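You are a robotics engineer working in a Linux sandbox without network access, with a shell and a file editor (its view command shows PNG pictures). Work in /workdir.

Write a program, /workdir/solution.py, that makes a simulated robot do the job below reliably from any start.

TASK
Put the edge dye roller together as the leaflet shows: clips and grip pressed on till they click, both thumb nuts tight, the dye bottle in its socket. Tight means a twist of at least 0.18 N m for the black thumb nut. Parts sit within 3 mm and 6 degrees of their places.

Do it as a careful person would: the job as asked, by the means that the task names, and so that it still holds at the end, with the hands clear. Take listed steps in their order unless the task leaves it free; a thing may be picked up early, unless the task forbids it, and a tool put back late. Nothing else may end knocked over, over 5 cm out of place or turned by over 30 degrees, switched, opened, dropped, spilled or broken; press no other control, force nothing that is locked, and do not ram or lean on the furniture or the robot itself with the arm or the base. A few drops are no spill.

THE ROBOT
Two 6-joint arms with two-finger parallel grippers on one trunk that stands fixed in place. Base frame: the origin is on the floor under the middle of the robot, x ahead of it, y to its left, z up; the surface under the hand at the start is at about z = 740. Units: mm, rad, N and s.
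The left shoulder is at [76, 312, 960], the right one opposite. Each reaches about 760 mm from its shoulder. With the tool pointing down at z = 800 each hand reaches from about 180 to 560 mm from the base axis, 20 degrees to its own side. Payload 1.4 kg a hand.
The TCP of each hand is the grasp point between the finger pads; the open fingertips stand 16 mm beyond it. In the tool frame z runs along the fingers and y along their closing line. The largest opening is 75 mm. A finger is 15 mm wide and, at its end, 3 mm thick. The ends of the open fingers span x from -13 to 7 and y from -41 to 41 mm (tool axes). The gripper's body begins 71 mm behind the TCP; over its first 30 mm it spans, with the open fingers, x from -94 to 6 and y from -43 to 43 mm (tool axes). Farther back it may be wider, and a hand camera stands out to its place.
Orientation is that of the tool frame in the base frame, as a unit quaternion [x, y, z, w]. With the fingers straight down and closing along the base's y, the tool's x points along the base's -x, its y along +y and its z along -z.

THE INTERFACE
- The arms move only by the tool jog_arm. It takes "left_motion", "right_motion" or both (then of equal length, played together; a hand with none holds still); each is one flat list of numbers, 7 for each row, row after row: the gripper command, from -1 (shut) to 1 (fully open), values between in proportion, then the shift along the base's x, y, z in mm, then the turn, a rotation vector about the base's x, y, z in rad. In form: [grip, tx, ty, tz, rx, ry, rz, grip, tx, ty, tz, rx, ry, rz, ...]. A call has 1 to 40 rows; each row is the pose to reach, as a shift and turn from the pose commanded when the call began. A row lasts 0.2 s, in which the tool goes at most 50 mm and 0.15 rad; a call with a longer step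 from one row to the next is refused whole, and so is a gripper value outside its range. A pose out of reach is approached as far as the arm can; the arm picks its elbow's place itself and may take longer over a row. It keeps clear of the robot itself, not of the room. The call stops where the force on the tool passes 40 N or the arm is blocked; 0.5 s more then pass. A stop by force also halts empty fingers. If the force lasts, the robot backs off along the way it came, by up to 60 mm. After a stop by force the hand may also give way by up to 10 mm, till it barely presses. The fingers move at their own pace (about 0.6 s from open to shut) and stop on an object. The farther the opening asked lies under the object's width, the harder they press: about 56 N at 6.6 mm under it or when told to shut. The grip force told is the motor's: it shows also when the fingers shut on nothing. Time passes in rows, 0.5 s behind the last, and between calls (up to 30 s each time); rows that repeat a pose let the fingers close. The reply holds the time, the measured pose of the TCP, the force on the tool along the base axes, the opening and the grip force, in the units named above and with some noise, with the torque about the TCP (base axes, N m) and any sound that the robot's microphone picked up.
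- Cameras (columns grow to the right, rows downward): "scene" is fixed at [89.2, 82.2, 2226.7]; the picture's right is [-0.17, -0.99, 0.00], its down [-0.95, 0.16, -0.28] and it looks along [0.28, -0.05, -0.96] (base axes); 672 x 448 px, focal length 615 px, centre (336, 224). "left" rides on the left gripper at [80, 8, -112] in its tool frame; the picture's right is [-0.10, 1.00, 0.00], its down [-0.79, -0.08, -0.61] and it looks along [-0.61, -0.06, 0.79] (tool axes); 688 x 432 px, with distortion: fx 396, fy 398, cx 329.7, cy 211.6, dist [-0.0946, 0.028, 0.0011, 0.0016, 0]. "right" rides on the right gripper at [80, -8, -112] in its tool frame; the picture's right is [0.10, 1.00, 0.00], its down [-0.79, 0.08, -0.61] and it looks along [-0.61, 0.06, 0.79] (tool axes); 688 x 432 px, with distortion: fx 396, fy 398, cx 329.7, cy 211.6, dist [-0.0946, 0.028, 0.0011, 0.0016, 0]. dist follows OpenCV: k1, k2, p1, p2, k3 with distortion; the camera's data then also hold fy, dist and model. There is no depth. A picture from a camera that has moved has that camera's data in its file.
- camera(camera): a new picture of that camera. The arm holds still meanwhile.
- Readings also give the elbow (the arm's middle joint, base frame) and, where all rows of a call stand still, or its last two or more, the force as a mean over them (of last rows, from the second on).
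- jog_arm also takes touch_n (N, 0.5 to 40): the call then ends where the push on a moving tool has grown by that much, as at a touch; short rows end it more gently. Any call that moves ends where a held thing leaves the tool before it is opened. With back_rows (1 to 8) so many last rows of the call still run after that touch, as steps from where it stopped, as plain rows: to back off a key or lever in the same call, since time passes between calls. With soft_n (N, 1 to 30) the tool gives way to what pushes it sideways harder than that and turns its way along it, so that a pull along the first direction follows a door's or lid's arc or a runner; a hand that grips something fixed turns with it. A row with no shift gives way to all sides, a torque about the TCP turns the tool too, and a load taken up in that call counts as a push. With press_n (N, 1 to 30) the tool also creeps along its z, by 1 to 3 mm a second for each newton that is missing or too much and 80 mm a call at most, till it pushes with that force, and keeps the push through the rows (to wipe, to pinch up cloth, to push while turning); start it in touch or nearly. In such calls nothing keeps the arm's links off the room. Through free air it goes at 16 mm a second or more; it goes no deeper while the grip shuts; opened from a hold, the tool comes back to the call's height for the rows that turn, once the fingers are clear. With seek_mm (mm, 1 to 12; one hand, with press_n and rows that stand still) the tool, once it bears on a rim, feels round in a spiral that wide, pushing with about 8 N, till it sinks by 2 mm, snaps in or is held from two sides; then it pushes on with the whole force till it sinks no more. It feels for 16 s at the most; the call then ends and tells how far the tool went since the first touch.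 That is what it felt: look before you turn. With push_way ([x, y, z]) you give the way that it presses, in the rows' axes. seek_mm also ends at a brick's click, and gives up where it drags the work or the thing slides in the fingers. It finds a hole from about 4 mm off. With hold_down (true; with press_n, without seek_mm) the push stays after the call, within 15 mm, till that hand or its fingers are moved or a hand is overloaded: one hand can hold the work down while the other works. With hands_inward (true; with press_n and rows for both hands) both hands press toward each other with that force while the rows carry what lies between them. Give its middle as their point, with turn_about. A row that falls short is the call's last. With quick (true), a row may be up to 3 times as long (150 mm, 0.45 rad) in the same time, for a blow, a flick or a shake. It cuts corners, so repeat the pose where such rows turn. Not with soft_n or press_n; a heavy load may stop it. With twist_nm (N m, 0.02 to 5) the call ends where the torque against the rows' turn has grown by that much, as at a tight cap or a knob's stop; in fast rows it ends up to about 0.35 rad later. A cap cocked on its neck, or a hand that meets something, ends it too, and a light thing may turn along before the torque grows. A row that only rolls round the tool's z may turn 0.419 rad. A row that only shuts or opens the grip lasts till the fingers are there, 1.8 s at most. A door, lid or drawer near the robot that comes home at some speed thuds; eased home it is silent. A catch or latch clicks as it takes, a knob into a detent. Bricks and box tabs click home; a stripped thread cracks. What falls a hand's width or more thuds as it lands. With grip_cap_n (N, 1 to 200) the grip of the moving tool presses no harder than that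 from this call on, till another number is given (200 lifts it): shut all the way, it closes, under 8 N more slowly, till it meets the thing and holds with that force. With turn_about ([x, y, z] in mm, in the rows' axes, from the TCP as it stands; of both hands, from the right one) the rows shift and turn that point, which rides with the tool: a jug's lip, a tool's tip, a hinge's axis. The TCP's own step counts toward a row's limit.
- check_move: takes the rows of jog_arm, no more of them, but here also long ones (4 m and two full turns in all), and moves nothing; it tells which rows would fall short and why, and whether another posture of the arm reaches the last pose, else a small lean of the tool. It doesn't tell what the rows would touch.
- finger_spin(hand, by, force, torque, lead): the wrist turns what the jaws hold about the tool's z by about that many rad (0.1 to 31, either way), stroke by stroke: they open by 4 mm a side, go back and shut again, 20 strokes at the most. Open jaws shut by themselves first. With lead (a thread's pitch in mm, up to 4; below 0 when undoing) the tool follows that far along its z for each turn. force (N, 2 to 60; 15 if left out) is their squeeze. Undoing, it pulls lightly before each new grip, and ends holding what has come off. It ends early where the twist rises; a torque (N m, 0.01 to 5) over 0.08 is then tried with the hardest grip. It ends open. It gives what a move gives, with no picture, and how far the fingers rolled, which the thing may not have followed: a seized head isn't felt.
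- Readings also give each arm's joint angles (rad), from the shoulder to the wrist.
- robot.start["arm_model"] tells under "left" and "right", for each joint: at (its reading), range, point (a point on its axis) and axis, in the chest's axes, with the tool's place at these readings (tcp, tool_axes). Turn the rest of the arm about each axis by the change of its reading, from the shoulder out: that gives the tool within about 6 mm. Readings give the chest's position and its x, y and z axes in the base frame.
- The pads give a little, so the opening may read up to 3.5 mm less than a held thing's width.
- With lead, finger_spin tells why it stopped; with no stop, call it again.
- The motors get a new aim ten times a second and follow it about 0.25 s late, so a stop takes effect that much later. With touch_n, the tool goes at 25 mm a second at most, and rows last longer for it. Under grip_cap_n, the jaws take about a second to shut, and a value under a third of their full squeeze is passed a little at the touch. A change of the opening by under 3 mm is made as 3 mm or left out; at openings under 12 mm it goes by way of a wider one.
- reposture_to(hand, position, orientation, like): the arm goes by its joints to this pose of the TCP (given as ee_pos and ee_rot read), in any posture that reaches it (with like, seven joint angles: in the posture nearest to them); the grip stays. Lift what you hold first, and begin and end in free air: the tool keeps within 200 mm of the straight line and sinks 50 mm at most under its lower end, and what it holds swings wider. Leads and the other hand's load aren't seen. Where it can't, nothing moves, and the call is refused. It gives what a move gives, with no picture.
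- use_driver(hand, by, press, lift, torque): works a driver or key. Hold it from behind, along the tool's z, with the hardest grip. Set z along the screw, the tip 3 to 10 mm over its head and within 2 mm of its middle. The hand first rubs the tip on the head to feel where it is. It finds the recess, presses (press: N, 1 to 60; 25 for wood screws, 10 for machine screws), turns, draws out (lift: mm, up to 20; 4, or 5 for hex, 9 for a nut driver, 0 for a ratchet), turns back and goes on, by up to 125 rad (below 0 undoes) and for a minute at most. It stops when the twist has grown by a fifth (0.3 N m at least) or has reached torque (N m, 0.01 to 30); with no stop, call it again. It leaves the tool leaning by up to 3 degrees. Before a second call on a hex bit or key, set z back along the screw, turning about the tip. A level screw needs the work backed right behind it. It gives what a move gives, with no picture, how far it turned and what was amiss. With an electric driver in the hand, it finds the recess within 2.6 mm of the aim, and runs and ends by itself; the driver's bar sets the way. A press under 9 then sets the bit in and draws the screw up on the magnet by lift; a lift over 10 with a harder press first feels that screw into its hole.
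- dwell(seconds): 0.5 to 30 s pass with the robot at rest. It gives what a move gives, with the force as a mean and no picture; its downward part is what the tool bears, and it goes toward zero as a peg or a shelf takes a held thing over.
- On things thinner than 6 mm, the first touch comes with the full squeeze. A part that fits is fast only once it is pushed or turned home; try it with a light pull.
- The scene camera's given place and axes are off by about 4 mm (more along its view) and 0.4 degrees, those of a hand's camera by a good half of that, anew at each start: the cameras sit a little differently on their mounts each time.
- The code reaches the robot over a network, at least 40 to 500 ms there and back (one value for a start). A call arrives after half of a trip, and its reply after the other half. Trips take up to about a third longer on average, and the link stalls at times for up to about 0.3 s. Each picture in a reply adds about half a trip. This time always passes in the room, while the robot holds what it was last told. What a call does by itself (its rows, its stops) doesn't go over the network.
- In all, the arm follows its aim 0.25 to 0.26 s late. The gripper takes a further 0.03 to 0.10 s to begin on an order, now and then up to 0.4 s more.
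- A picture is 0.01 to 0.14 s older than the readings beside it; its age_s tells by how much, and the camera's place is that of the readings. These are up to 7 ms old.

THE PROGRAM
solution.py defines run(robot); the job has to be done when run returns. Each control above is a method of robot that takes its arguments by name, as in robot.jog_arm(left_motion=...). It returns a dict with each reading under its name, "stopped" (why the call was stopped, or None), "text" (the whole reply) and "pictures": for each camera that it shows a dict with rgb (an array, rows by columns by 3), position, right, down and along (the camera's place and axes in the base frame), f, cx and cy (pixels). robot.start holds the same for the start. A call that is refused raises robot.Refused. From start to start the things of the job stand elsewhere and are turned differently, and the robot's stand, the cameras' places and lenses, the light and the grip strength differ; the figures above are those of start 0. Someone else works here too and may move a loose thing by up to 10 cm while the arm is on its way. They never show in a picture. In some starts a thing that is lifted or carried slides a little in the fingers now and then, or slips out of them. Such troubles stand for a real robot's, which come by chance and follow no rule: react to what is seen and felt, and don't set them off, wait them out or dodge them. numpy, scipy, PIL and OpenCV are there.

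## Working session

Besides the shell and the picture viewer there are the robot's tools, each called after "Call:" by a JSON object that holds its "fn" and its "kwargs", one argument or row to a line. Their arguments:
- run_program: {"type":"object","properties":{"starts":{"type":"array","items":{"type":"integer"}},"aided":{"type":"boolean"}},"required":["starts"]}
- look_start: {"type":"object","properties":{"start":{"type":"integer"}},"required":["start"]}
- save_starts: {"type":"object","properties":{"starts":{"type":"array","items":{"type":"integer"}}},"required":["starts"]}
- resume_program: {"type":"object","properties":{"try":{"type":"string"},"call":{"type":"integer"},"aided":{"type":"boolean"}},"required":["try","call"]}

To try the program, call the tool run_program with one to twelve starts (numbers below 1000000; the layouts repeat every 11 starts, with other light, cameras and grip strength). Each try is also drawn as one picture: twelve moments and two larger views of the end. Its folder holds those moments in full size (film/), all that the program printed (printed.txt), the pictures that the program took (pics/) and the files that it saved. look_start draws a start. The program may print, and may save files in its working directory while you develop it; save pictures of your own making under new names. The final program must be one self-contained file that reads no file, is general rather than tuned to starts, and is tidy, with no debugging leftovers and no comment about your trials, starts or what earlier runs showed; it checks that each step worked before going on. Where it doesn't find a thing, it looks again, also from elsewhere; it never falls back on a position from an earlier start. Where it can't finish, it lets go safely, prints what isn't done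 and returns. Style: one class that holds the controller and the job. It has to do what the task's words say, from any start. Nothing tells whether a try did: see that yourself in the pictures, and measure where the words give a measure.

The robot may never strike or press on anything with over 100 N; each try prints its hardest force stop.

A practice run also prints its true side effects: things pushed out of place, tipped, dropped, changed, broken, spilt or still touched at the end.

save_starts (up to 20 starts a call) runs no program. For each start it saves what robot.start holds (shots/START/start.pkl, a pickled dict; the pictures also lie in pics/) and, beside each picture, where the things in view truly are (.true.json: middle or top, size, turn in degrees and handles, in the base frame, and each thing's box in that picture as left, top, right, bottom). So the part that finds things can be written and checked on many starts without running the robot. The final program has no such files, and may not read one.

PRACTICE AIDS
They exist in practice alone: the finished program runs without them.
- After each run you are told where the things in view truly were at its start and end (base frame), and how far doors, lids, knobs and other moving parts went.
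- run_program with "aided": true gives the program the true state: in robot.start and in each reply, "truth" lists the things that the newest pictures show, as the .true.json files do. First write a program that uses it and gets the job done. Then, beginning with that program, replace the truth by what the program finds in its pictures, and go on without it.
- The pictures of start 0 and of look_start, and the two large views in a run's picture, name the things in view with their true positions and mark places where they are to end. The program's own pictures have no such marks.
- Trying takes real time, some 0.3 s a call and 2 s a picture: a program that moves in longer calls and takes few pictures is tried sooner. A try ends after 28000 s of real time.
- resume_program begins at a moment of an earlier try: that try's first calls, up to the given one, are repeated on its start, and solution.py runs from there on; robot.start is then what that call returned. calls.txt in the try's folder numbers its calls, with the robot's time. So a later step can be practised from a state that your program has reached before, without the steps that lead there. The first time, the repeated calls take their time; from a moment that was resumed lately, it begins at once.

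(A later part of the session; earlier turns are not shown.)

```bash
cd /workdir && for s in 10 8; do echo == $s; grep -v '^       pic' runs/013_start$s/log.txt | cut -c1-230 | grep -v recognise | head -150; done
```

```text
== 10
       base:0.76(0.5 -1.4 -0.2)2.2
[5 11s] FOUND base (482.5 194.3 740.0)(-1.8 -0.0 -0.0)
       parts b:0.69(-2.9 -1.8 0.3)2.0
[7 15s] FOUND parts board (493.7 529.9 740.0)(2.0 -0.0 0.1)
       roller :0.67(0.4 -4.6 0.2)1.4
[10 24s] FOUND roller rest (545.8 -113.0 740.0)(-22.6 0.1 0.1)
       bottle:0.60(0.5 0.1 1.5)0.1
[15 38s] FOUND bottle (318.1 293.9 740.4)(0.0 -0.2 -0.2)
       clip:0.52(0.3 -0.3 -0.1)5.5
[19 48s] FOUND clip (424.8 366.9 741.3)(140.5 28.0 0.0)
       clip:0.52(1.1 1.5 -0.4)24.7
[23 58s] FOUND clip (381.5 603.7 739.8)(-24.3 -0.1 0.0)
[23 58s] PICK cheek (465.1 495.8 748.8)(3.8 0.0 0.0) left seat 0 cost 0.8 w 10 z (0.13 0.01 -0.99) x (-0.99 -0.06 -0.13) -> z (0.13 -0.00 -0.99) x (-0.99 -0.01 -0.13)
[36 78s] held open 9.6 vs plan (0.0 -0.1 1.2)(-0.3 0.0 -0.2)
[40 86s] lined up cheek 0 (-0.2 0.0 18.9)(0.1 0.0 0.1) 0 F (0.6 -0.2 -0.3) lag (-0.1 -0.1 0.7)
[41 88s] feel cheek 0 (0.8 -0.2 11.9)(0.1 -0.2 -0.2) 9.5 0.0 F (-1.6 0.1 -0.7) lag (0.7 -0.3 2.4)
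[42 90s] feel cheek 0 (0.1 -0.6 6.4)(-0.0 -0.0 -0.3) 5.9 0.6 F (-1.7 -0.3 -0.6) lag (0.9 -0.9 2.2)
[43 92s] feel cheek 0 (0.4 -0.1 -0.7)(0.2 -0.3 -0.1) -0.6 0.4 F (0.2 -0.5 -0.3) lag (0.8 -0.4 0.9)
[44 94s] feel cheek 0 (0.6 0.4 -1.0)(0.2 -0.2 0.0) -3 0.0 F (-2.0 0.1 -0.8) lag (0.5 0.3 2.0)
[45 94s] looked cheek 0 (1.1 0.3 -1.2)(0.3 -0.5 0.2) -0.8 F (-2.0 0.1 -0.8) lag (0.0 -0.1 2.2)
[51 102s] released cheek 0 (0.5 0.4 -1.7)(0.1 -0.7 -0.2) 0.82 0.82
       cheek:0.82(-0.7 0.3 -0.3)0.3
[51 102s] PICK cheek (459.8 556.6 748.8)(3.9 -0.3 0.2) left seat 1 cost 0.8 w 10 z (0.26 0.02 -0.96) x (-0.96 -0.07 -0.26) -> z (0.26 0.00 -0.97) x (-0.97 -0.01 -0.26)
[61 118s] held open 9.6 vs plan (0.2 -0.1 1.8)(-0.4 0.0 0.0)
[66 128s] lined up cheek 1 (-0.5 -1.1 18.6)(0.0 0.3 -0.0) 0 F (0.8 -0.2 -1.5) lag (-0.3 -0.9 0.6)
[67 130s] feel cheek 1 (1.0 0.5 12.0)(0.1 0.0 -0.1) 9.5 0.0 F (3.9 -0.1 -0.5) lag (1.0 0.5 2.5)
[68 132s] feel cheek 1 (0.3 0.7 4.3)(0.1 0.4 -0.1) 6.0 0.6 F (0.7 -0.8 -0.5) lag (2.0 0.4 -0.0)
[69 135s] feel cheek 1 (0.3 0.7 -0.4)(-0.1 -0.1 -0.0) -2.7 0.0 F (-0.7 0.9 0.7) lag (0.3 0.8 2.4)
[70 135s] looked cheek 1 (-1.3 -0.4 1.0)(-0.4 0.4 -0.0) 1.3 F (-0.7 0.9 0.7) lag (-0.5 0.1 2.7)
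[76 143s] released cheek 1 (-1.0 -1.4 0.3)(-1.2 0.2 -0.0) 0.84 0.85
       cheek:0.85(-0.4 -1.3 -0.2)1.2
[76 143s] PICK roller (536.7 -5.9 780.8)(-22.5 0.1 0.0) left seat 0 cost 1.1 w 20 z (0.46 -0.19 -0.87) x (-0.80 0.33 -0.50) -> z (0.50 0.01 -0.86) x (-0.86 -0.01 -0.50)
[87 161s] held open 19.8 vs plan (0.4 0.1 0.2)(0.0 0.0 0.0)
[98 178s] lined up roller 0 (-1.2 -1.2 21.0)(-0.2 -0.0 -0.1) 0 F (-2.3 1.0 -3.7) lag (-0.8 -0.6 0.4)
[99 181s] feel roller 0 (-1.2 1.1 13.0)(-0.1 -0.0 -0.1) 12.0 0.0 F (2.6 -1.7 -4.8) lag (-1.3 1.0 1.0)
[100 183s] feel roller 0 (-0.1 -1.1 7.2)(-0.1 -0.0 -0.0) 6.0 0.0 F (-3.3 0.4 -3.6) lag (-0.3 -1.3 1.3)
[101 185s] feel roller 0 (0.6 0.5 0.7)(-0.0 -0.0 0.1) 0.2 0.1 F (-0.8 -0.3 -3.9) lag (0.9 0.3 1.0)
[102 187s] feel roller 0 (1.3 0.4 -0.0)(-0.0 -0.0 -0.0) -3 0.0 F (-3.2 0.4 -1.6) lag (1.3 0.4 3.3)
[103 187s] looked roller 0 (0.1 -0.5 0.4)(-0.1 -0.0 -0.1) 0.5 F (-3.2 0.4 -1.6) lag (0.2 -0.2 3.8)
[109 197s] released roller 0 (0.5 -0.5 0.6)(-0.2 -0.0 0.3) 0.63 0.61
       roller:0.61(0.7 -0.5 0.3)0.2
[109 197s] PICK clip (377.6 603.9 739.8)(-23.8 -0.1 0.0) left seat 1 cost 3.4 w 14 z (0.00 -0.00 -1.00) x (-0.92 0.40 -0.00) -> z (0.00 -0.00 -1.00) x (-1.00 -0.02 -0.00)
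[123 220s] held open 12.9 vs plan (0.1 0.0 -0.8)(0.0 0.1 0.0)
[127 228s] lined up clip 1 (1.0 -0.1 9.9)(0.0 -0.2 0.1) 0 F (-2.9 0.2 -0.2) lag (0.2 -0.4 0.2)
[128 231s] feel clip 1 (-0.5 -1.2 2.3)(0.1 -0.0 -0.1) 1.5 0.0 F (0.7 0.1 0.3) lag (-0.5 -1.4 0.7)
[129 233s] feel clip 1 (0.0 -0.3 1.8)(0.1 -0.2 -0.1) -3 0.0 F (0.7 0.1 1.4) lag (-0.1 -0.4 4.8)
[130 235s] feel clip 1 (0.2 0.7 1.6)(-0.1 -0.1 0.0) -3 1.5 F (-2.2 -0.3 5.3) lag (1.1 0.3 8.6)
[131 235s] looked clip 1 (-0.1 -0.2 2.3)(0.1 0.2 -0.0) 2.3 F (-2.2 -0.3 5.3) lag (0.7 -0.3 8.7)
[132 237s] press clip 1 (-0.1 -0.7 2.0)(0.1 0.2 -0.1) 6 F (-1.9 0.5 4.0) lag (3.7 -1.8 15.5)
[133 240s] press clip 1 (-0.2 -0.4 0.6)(0.4 0.2 -0.1) 12 F (-2.3 0.1 11.3) lag (8.0 -2.7 30.1)
[134 243s] press clip 1 (-0.3 0.3 -0.4)(0.5 0.2 -0.1) 18 F (0.9 0.3 18.2) lag (13.2 -3.6 46.0)
[135 246s]    !! heard: snap
[135 246s] press clip 1 (-0.3 1.1 -2.2)(0.5 0.3 -0.1) 24 F (-2.1 -0.1 22.8) lag (19.0 -4.9 60.4)
[137 248s] pressed clip 1 (-0.2 0.1 1.3)(0.2 0.2 -0.1) F (-2.0 -0.2 1.5) lag (-0.1 -0.6 4.1)
[143 255s] released clip 1 (-0.7 0.2 2.3)(0.2 0.9 -0.1) 0.66 0.64
       clip:0.64(0.2 0.1 0.4)0.2
[143 255s] PICK clip (422.6 367.5 741.3)(141.1 28.0 0.0) left seat None cost 19.6 w 14 z (-0.03 0.02 -1.00) x (-0.78 0.63 0.03) -> z (0.25 0.43 -0.87) x (0.43 0.75 0.50)
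[156 274s] held open 12.9 vs plan (0.7 0.0 0.2)(0.1 0.6 -0.0)
       clip:0.75(0.0 -0.4 -0.0)0.2
[170 300s] FOUND clip (320.9 118.1 739.8)(59.8 0.1 -0.0)
[170 300s] PICK clip (320.9 118.1 739.8)(59.8 0.1 -0.0) left seat 0 cost 3.0 w 14 z (-0.00 -0.00 -1.00) x (0.50 0.86 -0.00) -> z (0.00 -0.00 -1.00) x (-1.00 -0.02 -0.00)
[185 319s] held open 12.9 vs plan (0.4 0.0 -0.6)(-0.0 1.0 0.1)
[190 330s] lined up clip 0 (0.3 -0.5 10.4)(0.1 -0.1 -0.1) 0 F (-1.9 1.2 0.1) lag (-0.1 -0.5 0.5)
[191 333s] feel clip 0 (0.7 -1.1 2.5)(0.1 -0.0 -0.1) 1.5 0.0 F (-0.4 0.1 0.3) lag (0.8 -1.3 1.0)
[192 335s] feel clip 0 (0.9 -0.4 1.9)(-0.0 -0.3 0.0) -3 0.0 F (-2.0 0.8 0.4) lag (0.8 -0.5 5.0)
[193 337s] feel clip 0 (0.8 -0.0 2.0)(-0.0 -0.1 0.0) -3 1.6 F (3.5 -0.4 3.1) lag (1.6 -0.7 9.5)
[194 337s] looked clip 0 (0.2 -0.7 2.5)(-0.2 0.0 0.1) 2.5 F (3.5 -0.4 3.1) lag (1.4 -1.4 9.7)
[195 340s] press clip 0 (0.2 -0.3 1.5)(0.2 0.2 0.1) 6 F (-0.2 0.3 6.1) lag (3.2 -2.4 16.2)
[196 343s] press clip 0 (0.5 0.6 0.4)(0.4 0.0 0.1) 12 F (-1.7 0.0 11.2) lag (7.0 -4.4 33.2)
[197 346s] press clip 0 (-0.1 -0.7 -0.9)(0.5 0.1 -0.1) 18 F (-3.6 2.0 16.7) lag (10.8 -9.2 49.9)
[198 349s]    !! heard: snap
[198 349s] press clip 0 (-0.1 -0.3 -2.4)(0.7 0.0 -0.4) 24 F (1.6 0.1 22.9) lag (16.3 -10.4 66.3)
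[200 351s] pressed clip 0 (0.4 -0.4 1.3)(0.3 0.0 -0.0) F (-3.4 1.1 1.0) lag (0.2 -0.1 3.8)
[206 358s] released clip 0 (-0.4 -0.2 2.6)(0.1 0.5 -0.2) 0.65 0.63
       clip:0.63(0.5 -0.2 0.4)0.2
[206 358s] PICK grip (634.0 -5.5 765.0)(-22.0 0.1 -0.0) right seat 0 cost 8.9 w 32 z (0.42 0.49 -0.77) x (-0.15 -0.79 -0.59) -> z (0.20 0.61 -0.77) x (0.17 -0.79 -0.59)
[217 381s] held open 30.4 vs plan (1.0 0.2 -1.1)(-0.1 0.3 -0.2)
[222 390s] lined up grip 0 (0.9 -20.0 -1.2)(-0.1 -0.0 -0.0) 0 F (-1.2 -2.0 -0.3) lag (-0.3 -0.6 -0.6)
[223 393s] feel grip 0 (0.3 -11.0 -0.6)(-0.2 -0.0 0.0) 9.5 0.0 F (-1.8 -1.0 0.8) lag (0.2 -1.3 -1.0)
[224 396s] feel grip 0 (0.4 -3.6 0.6)(0.0 0.0 0.2) 4.0 0.2 F (3.1 1.3 -0.8) lag (0.4 -0.7 -0.4)
[225 398s] feel grip 0 (1.7 1.3 -0.4)(-0.2 -0.0 -0.1) -3 0.0 F (-4.0 -3.3 0.5) lag (1.8 -1.6 -0.7)
[226 398s] looked grip 0 (0.5 0.6 -1.0)(-0.3 -0.0 -0.3) -0.4 F (-4.0 -3.3 0.5) lag (0.7 -1.2 -0.4)
[227 402s] press grip 0 (-0.8 6.4 0.7)(0.6 0.0 0.4) 6 F (-4.6 -8.7 0.7) lag (6.6 -30.4 -22.8)
[228 407s]    !! stopped in row 17 (right hand): the arm was blocked; the commanded pose is now the measured one
[228 407s] press grip 0 (-0.7 4.0 -0.8)(-0.5 -0.0 0.0) 12 F (-1.0 -1.1 0.6) lag (1.2 0.8 0.5)
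[229 414s]    !! heard: snap / stopped in row 31 (right hand): the arm was blocked; the commanded pose is now the measured one
[229 414s] press grip 0 (-1.5 5.7 0.9)(-1.0 -0.0 -0.1) 18 F (0.2 -0.8 -0.8) lag (1.1 0.8 0.5)
[230 423s]    !! stopped in row 38 (right hand): the arm was blocked; the commanded pose is now the measured one
[230 423s] press grip 0 (-2.3 5.2 2.0)(-2.1 -0.0 -0.4) 24 F (1.6 -0.1 -1.4) lag (1.1 0.8 0.5)
[232 424s] pressed grip 0 (-1.6 4.3 0.5)(-0.9 -0.0 -0.1) F (-0.3 -1.0 -0.4) lag (1.3 0.8 -0.4)
[238 431s] released grip 0 (-0.9 3.1 -1.1)(-1.1 -0.0 0.3) 0.49 0.45
       grip:0.45(-1.1 1.0 0.1)0.4
[238 431s] END cpu 27
[238 431s] left flaws (0.2 -0.6 0.1 0.8 1.4 1.8)
[238 431s] right flaws (-0.7 1.1 0.3 1.8 1.4 -0.7)
== 8
       base:0.68(-11.5 -2.5 13.6)6.1
[5 12s] FOUND base (540.9 -46.1 740.0)(-1.2 -0.0 0.1)
       parts b:0.65(-2.6 -3.7 -0.7)4.0
[8 23s] FOUND parts board (483.3 238.5 739.9)(15.9 -0.1 0.0)
       roller :0.61(-1.6 2.1 1.4)1.2
[11 31s] FOUND roller rest (439.3 -324.9 740.1)(-13.2 0.1 -0.0)
       bottle:0.53(2.5 0.5 -0.5)0.1
[16 45s] FOUND bottle (674.6 215.5 740.1)(-0.0 -0.1 0.0)
       clip:0.75(0.9 -0.9 -0.6)6.2
[20 56s] FOUND clip (552.0 438.9 739.8)(21.1 -0.0 -0.0)
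       clip:0.62(-0.4 0.2 -0.2)21.8
[24 66s] FOUND clip (419.2 9.6 739.9)(37.2 -0.0 -0.1)
[24 66s] PICK cheek (463.3 196.6 749.1)(15.6 0.0 0.1) left seat 1 cost 1.3 w 10 z (0.48 0.14 -0.87) x (-0.83 -0.23 -0.50) -> z (0.50 0.00 -0.87) x (-0.87 -0.00 -0.50)
[34 84s] held open 9.6 vs plan (-1.0 -0.1 0.5)(0.2 -0.3 0.1)
[38 91s] lined up cheek 1 (-1.4 0.1 16.0)(0.0 0.2 0.1) 0 F (2.4 -2.2 -1.1) lag (-0.5 0.2 -1.5)
[39 94s] feel cheek 1 (2.5 -2.1 13.9)(-0.3 -0.5 -0.2) 9.5 0.0 F (1.7 -1.1 -0.3) lag (2.1 -2.0 4.5)
[40 96s] feel cheek 1 (3.2 -1.4 13.6)(-0.3 -0.9 -0.2) 7.9 1.0 F (4.7 -4.1 1.6) lag (5.8 -3.1 11.6)
[41 98s] feel cheek 1 (0.5 0.0 12.5)(0.1 -0.1 -0.1) 7.6 1.0 F (-0.1 -0.3 0.4) lag (3.6 -1.9 10.5)
[42 98s] looked cheek 1 (-0.5 -0.5 12.3)(0.0 -0.2 -0.1) 12.4 F (-0.1 -0.3 0.4) lag (2.5 -1.9 9.8)
[49 109s] lined up cheek 1 (-0.2 0.0 17.0)(-0.1 0.1 0.1) 1 F (0.3 -0.7 -0.9) lag (-1.0 -0.3 -0.6)
[50 112s] feel cheek 1 (-0.4 -0.6 9.9)(0.4 0.2 -0.1) 9.5 0.0 F (0.8 0.8 -0.5) lag (-0.2 -0.9 0.3)
[51 114s] feel cheek 1 (-1.4 -1.0 4.2)(0.2 0.1 -0.4) 2.9 0.0 F (-4.5 3.9 0.5) lag (-1.3 -1.1 1.2)
[52 116s] feel cheek 1 (-1.0 -1.1 0.6)(0.1 0.1 -0.1) -2.8 0.1 F (-1.8 1.0 -0.5) lag (-0.6 -1.4 3.9)
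[53 116s] looked cheek 1 (-1.1 -0.5 0.3)(-0.1 -0.2 -0.1) 0.4 F (-1.8 1.0 -0.5) lag (-1.4 -1.3 3.5)
[59 126s] released cheek 1 (-1.5 0.1 0.3)(0.3 0.2 -0.2) 0.82 0.82
       cheek:0.82(-0.6 0.3 -0.1)0.5
[59 126s] PICK cheek (447.3 254.9 748.9)(15.5 -0.1 0.4) left seat 0 cost 2.0 w 10 z (0.68 0.19 -0.71) x (-0.68 -0.18 -0.71) -> z (0.70 0.00 -0.71) x (-0.71 -0.00 -0.70)
[70 144s] held open 9.5 vs plan (0.4 -0.1 -0.2)(-0.1 0.1 0.3)
[75 154s] lined up cheek 0 (-0.4 -0.0 18.8)(0.2 0.0 0.1) 0 F (-1.6 0.7 -1.3) lag (-0.6 0.2 0.3)
[76 157s] feel cheek 0 (1.8 -0.7 13.9)(-0.1 -0.2 0.1) 9.5 0.0 F (2.9 -3.3 0.1) lag (1.4 -0.6 4.5)
[77 160s] feel cheek 0 (1.6 -0.0 5.2)(-0.1 -0.3 0.0) 7.9 1.0 F (0.1 1.1 -1.7) lag (4.9 -2.4 4.7)
[78 162s] feel cheek 0 (2.7 -0.3 0.3)(0.1 -0.1 0.1) -1.8 0.0 F (0.9 -1.8 -0.4) lag (2.5 -0.3 2.2)
[79 164s] feel cheek 0 (2.1 -0.0 0.3)(-0.1 -0.3 -0.1) -3 0.4 F (-1.4 2.2 -0.5) lag (3.4 -1.0 6.6)
[80 164s] looked cheek 0 (2.2 -0.9 -0.9)(-0.2 -0.5 -0.3) -0.5 F (-1.4 2.2 -0.5) lag (2.6 -0.9 5.7)
[86 173s] released cheek 0 (2.0 -1.3 -1.0)(-1.6 -0.8 0.1) 0.72 0.70
       cheek:0.70(-0.1 -0.1 -0.1)0.5
[86 173s] PICK roller (412.5 -221.2 780.8)(-13.4 0.1 -0.3) right seat 0 cost 1.0 w 20 z (0.37 -0.09 -0.92) x (-0.90 0.21 -0.38) -> z (0.38 0.00 -0.93) x (-0.93 -0.00 -0.38)
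[104 207s] held open 19.8 vs plan (-0.1 -0.0 -1.0)(-0.0 0.0 0.0)
[108 214s] lined up roller 0 (-0.1 -0.2 19.4)(0.0 -0.0 -0.1) 0 F (4.0 2.5 -5.3) lag (-0.1 -0.1 -0.6)
[109 217s] feel roller 0 (0.2 0.4 10.5)(0.1 -0.0 -0.1) 12.0 0.0 F (-4.5 -2.6 -3.8) lag (0.2 0.3 -1.6)
[110 220s] feel roller 0 (-0.1 0.3 3.7)(0.1 -0.0 -0.1) 3.5 0.0 F (2.9 2.4 -5.0) lag (-0.2 0.2 0.2)
[111 222s] feel roller 0 (0.2 0.4 1.1)(0.1 -0.0 -0.0) -3 0.0 F (0.6 1.2 -2.2) lag (0.0 0.3 4.3)
[112 224s] feel roller 0 (0.2 -0.1 0.8)(-0.0 0.0 0.1) -3 1.2 F (1.9 2.8 -1.9) lag (3.8 1.9 10.2)
[113 224s] looked roller 0 (-0.2 -0.6 0.8)(0.1 -0.0 0.2) 0.9 F (1.9 2.8 -1.9) lag (3.7 1.2 10.1)
[119 233s] released roller 0 (0.2 -0.4 1.0)(0.3 0.0 0.6) 0.60 0.59
       roller:0.59(0.7 -0.4 0.3)0.3
[119 233s] PICK clip (418.8 9.5 739.9)(37.1 -0.0 -0.1) right seat 0 cost 4.4 w 28 z (0.08 -0.10 -0.99) x (0.60 -0.79 0.13) -> z (-0.00 0.13 -0.99) x (0.00 0.99 0.13)
[134 256s] held open 26.9 vs plan (-1.0 -0.0 1.2)(0.3 2.3 -0.2)
[140 271s] lined up clip 0 (1.3 0.6 8.7)(-0.8 0.0 0.1) 0 F (-0.5 0.2 -0.1) lag (0.7 0.5 -0.4)
[141 274s] feel clip 0 (0.3 -0.3 4.1)(-0.2 0.2 0.0) 1.5 0.0 F (-3.5 -0.8 -0.4) lag (0.3 -0.4 2.5)
[142 276s] feel clip 0 (-1.0 0.1 0.0)(0.1 0.4 -0.0) -1.9 0.6 F (-5.3 -1.6 -1.0) lag (0.8 1.2 4.8)
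[143 278s] feel clip 0 (-0.4 -0.0 0.0)(0.2 0.4 0.2) -3 1.0 F (-0.4 0.4 2.0) lag (2.2 1.7 7.6)
[144 278s] looked clip 0 (0.3 -0.6 0.8)(0.2 0.3 0.1) 0.9 F (-0.4 0.4 2.0) lag (2.4 1.8 7.9)
[145 281s] press clip 0 (-2.0 -2.4 -1.0)(-0.3 0.7 0.2) 6 F (-2.2 -0.4 4.2) lag (13.8 10.0 25.7)
[146 285s] press clip 0 (-2.7 -3.3 -3.4)(-0.6 0.7 0.4) 12 F (0.4 1.3 10.5) lag (32.3 23.0 50.0)
[147 288s] press clip 0 (-4.0 -3.5 -5.8)(-1.0 0.9 0.4) 18 F (-0.9 0.5 15.7) lag (50.7 36.4 72.5)
[148 292s]    !! heard: snap
[148 292s] press clip 0 (-6.4 -3.3 -10.4)(-1.6 1.4 0.6) 24 F (-0.5 0.0 20.6) lag (69.4 49.8 90.0)
[150 294s] pressed clip 0 (-0.1 -0.8 -0.4)(-0.6 0.3 0.6) F (-7.3 -2.3 1.3) lag (5.3 2.3 8.1)
[156 302s] released clip 0 (-0.0 -0.3 0.4)(0.1 0.2 0.1) 0.64 0.64
       clip:0.64(0.1 -0.3 0.2)0.6
[156 302s] PICK clip (552.9 439.2 739.9)(21.0 -0.0 0.0) left seat 1 cost 7.3 w 14 z (0.47 0.18 -0.87) x (-0.81 -0.31 -0.50) -> z (0.50 0.00 -0.87) x (-0.87 -0.00 -0.50)
[167 323s] held open 13.0 vs plan (-0.4 0.1 -2.0)(0.0 1.4 0.1)
[172 334s] lined up clip 1 (-0.8 -0.6 8.3)(-0.1 0.0 -0.4) 0 F (-0.4 0.4 0.2) lag (-0.6 -0.2 -1.2)
[173 336s] feel clip 1 (-1.3 -0.9 4.3)(0.2 -0.0 -0.1) 1.5 0.0 F (0.0 -0.4 -0.5) lag (-1.3 -0.9 2.8)
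[174 339s] feel clip 1 (-1.1 0.1 3.7)(0.3 -0.0 -0.1) -1.7 0.7 F (-0.2 -1.2 2.7) lag (1.3 -1.3 9.3)
[175 341s] feel clip 1 (-1.3 0.5 3.5)(0.2 -0.1 -0.0) -2.3 1.0 F (0.5 -1.4 3.9) lag (2.0 -1.5 11.2)
[176 341s] looked clip 1 (-2.6 -0.5 3.5)(0.1 0.3 -0.4) 3.6 F (0.5 -1.4 3.9) lag (1.6 -0.8 11.2)
[177 344s] press clip 1 (-3.6 -1.2 2.5)(0.1 0.4 -0.4) 6 F (0.4 -0.5 5.2) lag (19.6 -13.0 30.5)
[178 348s] press clip 1 (-5.8 -1.5 0.3)(-0.3 0.4 -0.5) 12 F (-1.9 2.0 11.0) lag (40.4 -26.3 57.8)
[179 352s] press clip 1 (-7.9 -1.8 -1.5)(-0.1 0.6 -0.5) 18 F (1.1 -1.2 16.5) lag (64.5 -41.7 83.4)
[180 356s]    !! heard: snap / stopped in row 15 (left hand): the arm was blocked; the commanded pose is now the measured one
[180 356s] press clip 1 (-3.3 -1.7 2.3)(-0.2 -0.2 -0.1) 24 F (1.5 -2.3 2.9) lag (0.2 -0.1 0.1)
[182 357s] pressed clip 1 (-3.0 -0.2 2.3)(-0.6 -0.4 0.1) F (0.7 -0.4 1.9) lag (-0.5 -0.2 -0.2)
[192 371s] lined up clip 1 (-3.8 -0.6 5.7)(0.1 0.7 -0.6) 1 F (3.0 -2.6 -3.5) lag (-1.7 -0.3 -1.5)
[193 374s] feel clip 1 (-2.3 0.4 3.0)(0.1 0.5 -0.3) -0.3 0.0 F (0.2 -1.1 -1.4) lag (-2.1 0.4 3.1)
[194 376s] feel clip 1 (-2.4 0.3 2.6)(0.2 0.3 -0.3) -3 0.9 F (-0.1 0.0 -2.3) lag (0.7 -1.4 10.4)
[195 379s] feel clip 1 (-2.7 0.9 1.9)(0.1 0.5 -0.3) -3 2.7 F (-1.6 1.6 0.0) lag (6.6 -4.4 19.5)
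[196 379s] looked clip 1 (-3.8 -0.7 2.3)(-0.1 0.7 -0.9) 2.5 F (-1.6 1.6 0.0) lag (5.8 -4.6 19.1)
[197 383s] press clip 1 (-4.0 -0.3 2.0)(-0.4 0.7 -0.9) 6 F (-1.6 1.5 1.7) lag (20.0 -11.4 30.9)
[198 386s] press clip 1 (-6.4 -0.2 0.1)(-0.7 1.2 -1.0) 12 F (1.5 -0.4 6.6) lag (39.9 -25.0 57.6)
[199 390s] press clip 1 (-8.4 -0.6 -2.0)(-1.0 1.3 -1.1) 18 F (-1.2 2.1 12.6) lag (63.2 -40.1 82.1)
[200 394s]    !! stopped in row 15 (left hand): the arm was blocked; the commanded pose is now the measured one
[200 394s] press clip 1 (-3.5 -0.8 2.1)(-2.0 -0.1 -1.0) 24 F (1.4 -0.8 3.5) lag (0.2 -0.1 0.1)
[202 395s] pressed clip 1 (-3.2 -0.2 2.2)(-2.1 0.3 -1.1) F (-0.4 -0.9 1.4) lag (-0.6 -0.2 -0.2)
[205 401s]    !! heard: pop
[212 409s] lined up clip 1 (1.0 -1.4 11.8)(-0.3 -0.5 -0.1) 2 F (0.8 -0.4 0.2) lag (-0.5 -0.3 0.5)
[213 412s] feel clip 1 (2.6 -1.8 7.1)(-0.2 -0.8 -0.1) 1.5 0.0 F (-0.6 -0.2 1.8) lag (2.4 -1.8 5.6)
[214 414s] feel clip 1 (2.5 -1.6 6.8)(-0.2 -0.8 0.0) 1.1 1.0 F (-0.5 0.9 0.9) lag (5.4 -3.4 11.1)
[215 416s] feel clip 1 (2.2 -1.8 6.9)(-0.4 -1.1 -0.0) 0.8 1.0 F (-1.9 1.6 1.8) lag (5.1 -3.5 11.4)
[216 416s] looked clip 1 (1.7 -2.3 7.3)(-0.4 -1.0 -0.0) 7.6 F (-1.9 1.6 1.8) lag (4.5 -3.6 10.9)
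[220 423s] lined up clip 1 (0.5 -1.1 9.4)(-0.7 -0.8 -0.0) 3 F (0.1 -0.4 0.6) lag (0.0 0.3 -0.1)
[221 425s] feel clip 1 (0.1 -0.7 3.6)(-0.4 -0.2 -0.2) 1.5 0.0 F (0.9 -1.9 0.5) lag (-0.1 -0.7 2.1)
[222 428s] feel clip 1 (0.3 -0.6 2.8)(-0.1 -0.4 -0.1) -2.4 0.4 F (1.2 -1.1 3.0) lag (1.5 -1.4 7.6)
[223 430s] feel clip 1 (-0.0 -0.9 2.6)(-0.2 -0.3 -0.2) -3 2.1 F (0.9 -1.3 3.7) lag (6.7 -4.7 16.9)
[224 430s] looked clip 1 (-1.4 -1.0 2.9)(-0.2 0.5 -0.5) 3.0 F (0.9 -1.3 3.7) lag (6.0 -4.2 16.2)
[225 434s] press clip 1 (-1.9 -2.0 2.7)(-0.4 0.4 -0.6) 6 F (4.6 -4.1 6.8) lag (19.2 -12.3 30.9)
[226 438s] press clip 1 (-3.5 -1.9 0.3)(-0.4 0.8 -0.5) 12 F (-2.3 1.3 11.8) lag (39.9 -24.1 57.3)
[227 441s] press clip 1 (-4.8 -1.0 -2.1)(-0.3 1.2 -0.5) 18 F (-0.9 0.1 17.9) lag (62.7 -37.0 82.2)
[228 445s]    !! heard: snap
[228 445s] press clip 1 (-7.3 0.3 -6.4)(-0.1 2.1 -0.6) 24 F (-3.5 1.3 24.0) lag (84.8 -50.8 102.0)
[230 448s] pressed clip 1 (-2.3 -1.6 2.1)(-1.3 0.2 -0.5) F (2.3 -2.3 1.7) lag (4.6 -2.6 8.3)
[236 456s] released clip 1 (-2.1 -0.6 2.6)(-0.6 0.3 1.8) 0.68 0.66
       clip:0.66(0.6 -0.4 0.5)2.1
[236 456s] PICK grip (507.8 -206.9 764.2)(-13.4 0.1 -0.4) right seat 0 cost 1.9 w 32 z (0.06 0.25 -0.97) x (0.23 0.94 0.25) -> z (-0.01 0.26 -0.97) x (-0.00 0.97 0.26)
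[250 484s] held open 31.1 vs plan (-1.1 0.2 0.8)(-0.1 -0.4 0.2)
[257 493s] lined up grip 0 (-0.8 -17.5 0.7)(-0.1 -0.0 0.2) 0 F (-2.8 0.2 0.0) lag (0.1 -0.8 0.4)
[258 496s] feel grip 0 (-0.3 -11.9 -0.8)(-0.0 0.0 -0.4) 9.5 0.0 F (-1.2 -0.8 0.0) lag (-0.3 -2.4 -0.8)
[259 498s] feel grip 0 (-0.7 -5.3 -2.1)(0.1 0.0 -0.1) 5.9 0.6 F (-2.7 -0.3 0.1) lag (-0.4 -2.1 -3.0)
[260 500s] feel grip 0 (-0.3 -0.1 -1.5)(-0.1 -0.0 -0.1) -1.7 0.0 F (1.1 0.2 -0.9) lag (-0.2 -1.8 -1.6)
[261 502s] feel grip 0 (-0.5 1.5 -2.0)(-0.3 -0.0 -0.3) -3 0.3 F (-1.8 -0.7 -1.2) lag (-0.3 -3.0 -2.6)
[262 502s] looked grip 0 (0.4 -0.1 -2.2)(-0.7 -0.0 -0.3) 0.3 F (-1.8 -0.7 -1.2) lag (-0.1 -3.4 -2.5)
[263 506s] press grip 0 (-0.7 5.7 -1.4)(0.0 0.0 0.0) 6 F (3.9 -3.6 -1.1) lag (2.8 -23.8 -10.9)
[264 510s] press grip 0 (-1.0 9.3 -1.3)(0.2 -0.0 0.4) 12 F (-1.0 -10.6 -0.2) lag (9.6 -53.8 -25.0)
[265 513s]    !! heard: snap
[265 513s] press grip 0 (-0.8 13.9 -0.7)(0.4 -0.0 0.7) 18 F (-4.5 -17.4 0.2) lag (18.2 -79.9 -38.7)
[266 517s] press grip 0 (-0.5 17.5 1.6)(0.3 -0.0 1.1) 24 F (3.1 -21.6 -1.0) lag (28.8 -106.2 -52.7)
[268 520s] pressed grip 0 (-0.0 3.2 -3.2)(1.8 0.0 0.1) F (-2.2 -3.2 -1.5) lag (1.0 -11.1 -4.8)
[274 528s] released grip 0 (-0.2 0.8 -4.6)(1.7 0.0 -0.3) 0.69 0.56
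[274 528s] PICK grip (526.5 -107.4 782.6)(179.8 0.3 178.2) right seat 0 cost 1.5 w 32 z (0.01 0.16 -0.99) x (0.00 0.99 0.16) -> z (-0.01 0.13 -0.99) x (-0.00 0.99 0.13)
[284 541s] held open 30.9 vs plan (-0.4 0.3 -0.7)(0.0 -4.3 -0.1)
[285 544s]    !! heard: pop
[295 558s] lined up grip 0 (3.6 -17.4 3.0)(0.2 0.0 0.0) 0 F (0.1 -1.4 4.3) lag (1.2 -0.1 1.3)
[296 561s] feel grip 0 (0.2 -11.2 -2.1)(-1.2 -0.0 0.3) 9.5 0.0 F (1.3 -2.1 4.3) lag (0.4 -1.6 -2.1)
[297 563s] feel grip 0 (-0.4 -10.4 -2.2)(-1.3 -0.0 -0.0) 4.2 0.3 F (-1.8 -3.6 4.7) lag (0.1 -7.4 -3.0)
[298 566s] feel grip 0 (-0.5 -9.0 -2.0)(-1.5 -0.0 -0.0) 3.4 2.3 F (-3.3 -5.1 5.0) lag (1.5 -16.0 -6.6)
[299 568s] feel grip 0 (-0.7 -8.0 -1.8)(-1.8 -0.0 0.2) 2.0 4.2 F (0.6 -8.1 5.1) lag (2.9 -24.6 -10.1)
[300 571s] feel grip 0 (-1.0 -7.7 -1.9)(-1.8 -0.0 0.1) 1.0 5.0 F (-2.3 -8.4 3.8) lag (3.4 -28.8 -11.9)
[301 571s] looked grip 0 (-0.6 -7.6 -1.3)(-1.6 -0.0 0.4) 8.1 F (-2.3 -8.4 3.8) lag (3.5 -28.9 -11.5)
[302 574s] press grip 0 (-0.6 -7.0 -1.3)(-1.8 -0.0 0.5) 6 F (0.0 -9.1 3.8) lag (4.8 -26.7 -11.5)
[303 577s] press grip 0 (-0.9 -4.1 -0.7)(-2.1 -0.0 0.9) 12 F (-1.0 -12.8 4.0) lag (11.0 -50.7 -23.1)
[304 580s] press grip 0 (-0.3 -0.7 0.3)(-2.0 -0.0 1.4) 18 F (1.2 -18.5 5.1) lag (20.0 -75.8 -36.2)
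[305 584s] press grip 0 (0.4 2.7 0.7)(-2.0 -0.0 1.9) 24 F (0.0 -25.1 3.2) lag (30.2 -100.1 -51.1)
[307 586s] pressed grip 0 (2.4 -11.4 -0.4)(-2.4 -0.0 1.5) F (1.3 -5.5 3.9) lag (2.0 -10.8 -4.0)
[314 597s] lined up grip 0 (0.4 -13.8 -1.0)(-0.1 -0.0 0.4) 1 F (3.4 1.7 1.1) lag (0.3 0.6 -0.4)
[315 600s] feel grip 0 (-1.5 -11.5 -1.0)(-0.4 -0.0 -0.1) 7.8 0.0 F (0.9 0.3 1.4) lag (-1.4 -3.4 -1.3)
[316 602s] feel grip 0 (-1.3 -8.5 -0.6)(-0.3 -0.0 -0.2) 5.5 1.0 F (2.7 -1.0 2.1) lag (-0.5 -7.3 -2.7)
[317 605s] feel grip 0 (-2.0 -7.8 -0.7)(-0.8 -0.0 -0.3) 1.5 1.8 F (0.8 -3.0 2.6) lag (-0.6 -14.4 -4.4)
[318 608s] feel grip 0 (-1.9 -7.0 -0.2)(-0.8 -0.0 -0.2) 0.8 3.9 F (0.5 -3.6 2.0) lag (1.1 -24.2 -8.2)
[319 608s] looked grip 0 (-1.8 -7.1 -0.2)(-0.9 -0.0 -0.3) 7.3 F (0.5 -3.6 2.0) lag (1.2 -24.2 -8.2)
[320 611s] press grip 0 (-2.7 -6.7 0.1)(-0.9 -0.0 -0.3) 6 F (-0.9 -4.5 1.0) lag (3.6 -27.2 -11.2)
[321 614s] press grip 0 (-3.8 -3.6 0.5)(-0.7 -0.0 -0.3) 12 F (-2.1 -9.7 2.0) lag (9.8 -50.8 -23.3)
[322 618s] press grip 0 (-4.5 -0.4 1.7)(-0.4 -0.0 -0.3) 18 F (1.6 -16.2 0.3) lag (18.3 -75.9 -36.2)
[323 621s] press grip 0 (-4.4 2.6 2.5)(-0.3 -0.0 -0.2) 24 F (3.0 -20.9 0.8) lag (29.2 -99.9 -51.1)
[325 624s] pressed grip 0 (-3.9 -13.8 -0.6)(-11.8 -0.0 -1.1) F (-0.3 -0.5 1.0) lag (0.6 -11.4 -4.5)
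[335 641s] lined up grip 0 (-4.2 -17.9 -5.7)(-0.5 -0.0 -0.2) 2 F (-0.6 1.2 -1.9) lag (-0.8 0.0 -2.0)
[336 644s] feel grip 0 (-1.0 -16.1 -4.7)(-1.3 -0.0 -0.6) 9.5 0.0 F (-2.1 0.1 -1.2) lag (-0.9 -6.2 -5.3)
[337 646s] feel grip 0 (1.1 -14.0 -3.5)(-1.0 -0.0 -0.2) 9.5 1.0 F (1.2 0.9 -3.3) lag (2.1 -8.3 -5.7)
[338 648s] feel grip 0 (1.8 -13.0 -3.2)(-0.9 -0.0 -0.4) 8.0 1.0 F (4.6 0.3 -1.6) lag (2.8 -8.8 -5.3)
[339 650s] feel grip 0 (2.9 -11.7 -2.9)(-0.8 0.0 -0.5) 7.0 1.0 F (3.0 -0.6 -0.8) lag (3.9 -8.7 -4.9)
```

```bash
cd /workdir && for s in 3 5; do echo == $s; grep -v '^       pic' runs/013_start$s/log.txt | cut -c1-230 | grep -v -e recognise -e '^       ' -e FOUND| head -60; done
```

```text
== 3
[18 56s]    !! right hand out of reach, approached as far as the arm can: row 18 (row 18: the arm can't take that pose from this posture; short by 10.0 mm and 0.017 rad)
[27 74s] PICK plate (442.5 -380.5 761.1)(-9.1 0.1 -0.1) right seat 0 cost 1.8 w 58 z (0.38 -0.06 -0.92) x (-0.91 0.15 -0.38) -> z (0.38 -0.00 -0.92) x (-0.92 0.00 -0.38)
[38 93s] held open 57.7 vs plan (0.1 0.1 0.8)(0.3 0.0 -0.4)
[43 102s] lined up plate 0 (-0.4 -0.3 24.8)(0.1 0.3 -0.1) 0 F (-2.6 -1.3 -3.6) lag (-0.6 -0.2 1.1)
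[44 104s] feel plate 0 (1.8 1.6 23.6)(0.7 -0.7 0.0) 15.0 0.0 F (2.2 1.2 0.6) lag (1.6 1.4 8.8)
[45 106s] feel plate 0 (2.1 1.6 23.7)(0.7 -0.8 0.0) 15.0 1.0 F (6.0 3.1 1.4) lag (4.4 2.8 13.8)
[46 108s] feel plate 0 (2.9 1.9 23.4)(0.8 -0.9 -0.2) 15.0 1.0 F (-1.7 -0.6 0.6) lag (5.2 3.0 13.4)
[47 108s] looked plate 0 (2.4 2.0 23.5)(1.0 0.6 -0.1) 24.9 F (-1.7 -0.6 0.6) lag (4.9 3.2 13.1)
[51 114s] lined up plate 0 (-0.0 0.3 24.0)(0.2 0.5 -0.2) 1 F (-4.1 -2.1 -3.5) lag (0.1 0.2 0.4)
[52 116s] feel plate 0 (1.0 1.2 23.7)(0.6 -0.5 -0.0) 15.0 0.0 F (4.7 1.9 1.0) lag (0.8 1.0 9.0)
[53 118s] feel plate 0 (2.2 2.2 23.2)(0.5 -0.6 0.1) 15.0 1.0 F (-5.7 -3.1 0.0) lag (4.6 3.4 13.4)
[54 118s] looked plate 0 (1.5 1.5 23.6)(0.4 0.5 -0.1) 24.5 F (-5.7 -3.1 0.0) lag (4.5 2.7 13.4)
[58 124s] lined up plate 0 (-0.4 0.3 23.8)(0.1 0.4 -0.0) 2 F (-0.3 -0.4 -2.8) lag (-0.3 0.6 0.4)
[59 126s] feel plate 0 (1.7 1.8 23.5)(0.6 -0.4 0.0) 15.0 0.0 F (1.4 0.0 -0.6) lag (1.5 1.6 8.8)
[60 128s] feel plate 0 (3.2 1.4 23.8)(0.7 -0.8 -0.2) 15.0 1.0 F (4.7 3.6 0.8) lag (5.9 2.7 14.2)
[61 128s] looked plate 0 (2.1 2.4 23.5)(0.9 0.5 -0.1) 24.6 F (4.7 3.6 0.8) lag (5.4 3.1 13.7)
[66 135s] lined up plate 0 (0.4 -0.2 24.0)(0.2 0.0 -0.2) 3 F (0.8 -0.4 -1.6) lag (-0.2 0.3 0.2)
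[67 137s] feel plate 0 (2.1 1.4 23.3)(0.5 -0.6 0.1) 15.0 0.0 F (0.9 0.1 0.6) lag (2.0 1.2 8.6)
[68 139s] feel plate 0 (2.5 1.8 22.9)(0.4 -0.7 0.0) 15.0 1.0 F (-1.5 -0.5 0.2) lag (5.3 3.2 13.4)
[69 139s] looked plate 0 (1.9 1.9 23.6)(0.6 0.5 -0.1) 24.5 F (-1.5 -0.5 0.2) lag (5.0 3.4 13.3)
[73 145s] lined up plate 0 (0.3 0.8 23.6)(0.2 0.3 0.0) 4 F (0.3 0.2 -1.9) lag (0.2 0.4 0.3)
[74 148s] feel plate 0 (2.4 1.4 23.4)(0.4 -0.6 0.1) 15.0 0.0 F (-0.1 0.1 0.1) lag (2.2 1.3 8.7)
[75 150s] feel plate 0 (3.8 1.3 22.5)(0.3 -0.9 -0.0) 15.0 1.0 F (-4.3 -2.6 -1.0) lag (6.8 2.8 13.2)
[76 150s] looked plate 0 (3.1 2.6 23.1)(0.6 0.4 -0.0) 24.0 F (-4.3 -2.6 -1.0) lag (6.4 3.1 13.5)
[79 154s] lined up plate 0 (-0.6 0.2 23.1)(0.1 0.3 -0.1) 5 F (2.1 0.7 -3.7) lag (-0.6 0.6 -0.2)
[80 157s] feel plate 0 (3.2 2.3 22.7)(0.7 -0.9 0.0) 15.0 0.0 F (-1.1 -1.6 -1.7) lag (3.1 2.2 8.2)
[81 159s] feel plate 0 (3.5 3.8 22.4)(0.6 -1.0 0.2) 15.0 1.0 F (-1.1 -1.6 0.5) lag (6.7 5.4 13.3)
[82 159s] looked plate 0 (3.4 3.3 22.8)(0.9 0.4 -0.1) 23.8 F (-1.1 -1.6 0.5) lag (6.2 5.2 13.3)
[83 162s] Traceback (most recent call last):
  File "<string>", line 66, in go
  File "solution.py", line 11, in <lambda>
    elif st in (4,3,5): j.go(lambda:part([PLATE,FENCE,NUT],(BOTTLE,NUT)),1000)
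  File "solution.py", line 9, in part
    while j.loose(sort): j.install(sort)
  File "/workdir/src/e_job.py", line 793, in install
    self.insert(thing, move)
    ~~~~~~~~~~~^^^^^^^^^^^^^
  File "/workdir/src/e_job.py", line 696, in insert
    raise RuntimeError(f'the {sort.name} does not go in')
RuntimeError: the plate does not go in

[83 162s] END cpu 14
[83 162s] left flaws (0.3 -1.0 0.1 -0.5 -0.9 -0.7)
[83 162s] right flaws (0.1 0.3 -1.1 -1.0 -1.2 2.7)
== 5
[24 70s] PICK plate (498.8 -444.6 761.1)(-21.5 -0.1 -0.1) right seat 0 cost 1.8 w 58 z (0.36 -0.14 -0.92) x (-0.86 0.34 -0.38) -> z (0.38 -0.00 -0.92) x (-0.92 0.00 -0.38)
[35 95s] held open 57.8 vs plan (0.2 0.0 0.8)(-0.2 -0.1 0.1)
[43 110s] lined up plate 0 (0.2 -0.5 24.5)(-0.0 0.0 -0.2) 0 F (-4.1 -1.9 -3.9) lag (-0.4 0.1 0.9)
[44 112s] feel plate 0 (1.0 -0.5 16.0)(0.2 -0.1 0.0) 15.0 0.0 F (0.3 -0.1 -3.4) lag (0.9 -0.4 1.0)
[45 115s] feel plate 0 (0.0 -0.2 9.2)(-0.0 -0.0 -0.0) 9.0 0.0 F (-3.0 -1.7 -2.9) lag (-0.0 -0.1 0.2)
[46 117s] feel plate 0 (0.6 -0.1 2.2)(0.2 -0.1 -0.1) 2.2 0.0 F (-4.2 -2.7 -2.6) lag (0.6 -0.1 -0.1)
[47 119s] feel plate 0 (1.1 0.2 0.9)(0.2 -0.2 -0.1) -3 0.0 F (1.3 0.4 -2.5) lag (1.1 0.2 3.9)
[48 119s] looked plate 0 (0.5 0.1 0.9)(-0.0 0.2 -0.0) 1.1 F (1.3 0.4 -2.5) lag (0.8 0.2 3.9)
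[54 126s] released plate 0 (0.3 0.1 0.9)(-0.3 0.1 -0.1) 0.83 0.83
[54 126s] PICK fence (472.6 -517.1 760.0)(-21.2 -0.7 0.1) right seat 0 cost 1.6 w 5 z (0.37 -0.14 -0.92) x (-0.86 0.33 -0.39) -> z (0.38 0.00 -0.92) x (-0.92 0.00 -0.38)
[67 147s] held open 4.0 vs plan (0.0 0.2 1.1)(0.2 0.6 -0.1)
[71 156s] lined up fence 0 (0.3 -0.6 20.2)(-0.2 0.0 -0.1) 0 F (-3.4 -1.2 -1.1) lag (0.0 -0.2 1.4)
[72 159s] feel fence 0 (1.1 0.1 11.0)(0.0 -0.1 -0.2) 10.0 0.0 F (-2.4 -1.3 0.3) lag (1.1 0.2 1.0)
[73 161s] feel fence 0 (0.8 1.3 6.1)(-0.0 -0.3 0.0) 4.0 0.0 F (5.9 3.7 0.9) lag (0.6 1.4 2.1)
[74 164s] feel fence 0 (0.3 -0.2 -0.3)(0.1 -0.1 0.1) -0.9 0.5 F (1.0 0.5 1.1) lag (1.3 0.4 2.6)
[75 166s] feel fence 0 (0.4 0.1 -0.3)(0.1 -0.1 0.1) -3 0.3 F (1.7 -0.1 0.9) lag (1.1 0.4 3.9)
[76 166s] looked fence 0 (-0.1 0.2 0.2)(-0.1 -0.1 -0.0) 0.4 F (1.7 -0.1 0.9) lag (0.4 0.5 4.1)
[82 173s] released fence 0 (0.6 0.5 -1.1)(0.6 -0.6 0.0) 0.70 0.68
[82 173s] PICK nut (385.8 -69.1 740.2)(0.0 -0.0 0.0) right seat 0 cost 1.4 w 27 z (0.07 -0.11 -0.99) x (0.50 -0.86 0.13) -> z (-0.03 0.13 -0.99) x (-0.25 0.96 0.13)
[92 192s] held open 26.7 vs plan (0.4 0.0 1.3)(-0.2 -0.0 -0.0)
[97 205s] lined up nut 0 (0.1 -0.7 15.6)(0.1 -0.2 -0.0) 0 F (-7.5 -4.1 -0.6) lag (0.2 0.0 1.0)
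[98 208s] feel nut 0 (1.2 1.5 10.6)(0.3 -0.3 -0.0) 6.0 0.0 F (-0.5 0.3 1.0) lag (1.1 1.4 4.5)
[99 210s] feel nut 0 (0.2 1.1 6.5)(0.2 -0.1 -0.0) 4.6 1.0 F (2.6 0.5 2.2) lag (1.1 2.5 5.7)
[100 213s] feel nut 0 (0.3 0.4 6.0)(0.2 -0.3 -0.0) -0.5 1.4 F (-3.9 -2.1 3.6) lag (1.4 2.4 11.6)
[101 215s] feel nut 0 (0.0 0.5 5.6)(0.1 -0.2 -0.0) -1.0 3.6 F (-6.3 -3.5 4.3) lag (3.1 6.0 20.0)
[102 215s] looked nut 0 (0.9 0.4 5.7)(2.0 0.6 0.0) 6.2 F (-6.3 -3.5 4.3) lag (3.2 5.6 20.4)
[102 215s] first turn nut 0 (0.9 0.4 5.7)(2.0 0.6 0.0) 6 F (-6.3 -3.5 4.3) lag (3.2 5.6 20.4)
[104 217s] turned nut 0 (0.4 0.4 6.5)(0.7 -0.2 0.0) F (4.2 1.9 3.9) lag (2.2 2.8 7.9)
[110 225s] free nut 0 (-0.0 1.5 6.9)(2.7 0.2 0.0)
[110 225s] strokes nut 0 (-0.0 1.5 6.9)(-0.0 -0.0 -0.0) 315 120 7.5
[111 232s]    !! right hand out of reach, approached as far as the arm can: row 28 (row 28: joint 4 at its end (1 is at the shoulder); short by 5.0 mm and 0.07 rad)
[112 234s]    !! right hand out of reach, approached as far as the arm can: row 7 (row 7: joint 4 at its end (1 is at the shoulder); short by 5.0 mm and 0.0 rad)
[113 236s]    !! right hand out of reach, approached as far as the arm can: row 4 (row 4: joint 4 at its end (1 is at the shoulder); short by 8.0 mm and 0.052 rad)
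[115 239s]    !! right hand out of reach, approached as far as the arm can: row 4 (row 4: joint 4 at its end (1 is at the shoulder); short by 19.0 mm and 0.035 rad)
[116 242s] Traceback (most recent call last):
  File "<string>", line 66, in go
  File "solution.py", line 11, in <lambda>
    elif st in (4,3,5): j.go(lambda:part([PLATE,FENCE,NUT],(BOTTLE,NUT)),1000)
  File "solution.py", line 9, in part
    while j.loose(sort): j.install(sort)
  File "/workdir/src/e_job.py", line 795, in install
    self.screw_down(thing, move)
    ~~~~~~~~~~~~~~~^^^^^^^^^^^^^
  File "/workdir/src/e_job.py", line 734, in screw_down
    self.close_in(arm, thing, grasp)
    ~~~~~~~~~~~~~^^^^^^^^^^^^^^^^^^^
  File "/workdir/src/e_job.py", line 541, in close_in
    self.stand_off(arm, self.over(thing, thing.pose @ grasp.pose))
    ~~~~~~~~~~~~~~^^^^^^^^^^^^^^^^^^^^^^^^^^^^^^^^^^^^^^^^^^^^^^^^
  File "/workdir/src/e_job.py", line 518, in stand_off
    self.travel(arm, self.raised(arm, shifted(pose, 10 * Z - back * pose[:3, 2])))
    ~~~~~~~~~~~^^^^^^^^^^^^^^^^^^^^^^^^^^^^^^^^^^^^^^^^^^^^^^^^^^^^^^^^^^^^^^^^^^^
  File "/workdir/src/e_job.py", line 225, in travel
    raise RuntimeError(f'the {arm.name} arm is blocked')
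RuntimeError: the right arm is blocked

[116 242s] END cpu 16
[116 242s] left flaws (-0.4 -0.3 0.5 2.0 -0.0 -1.0)
[116 242s] right flaws (0.0 -0.7 -0.3 -1.5 -1.4 -2.2)
```

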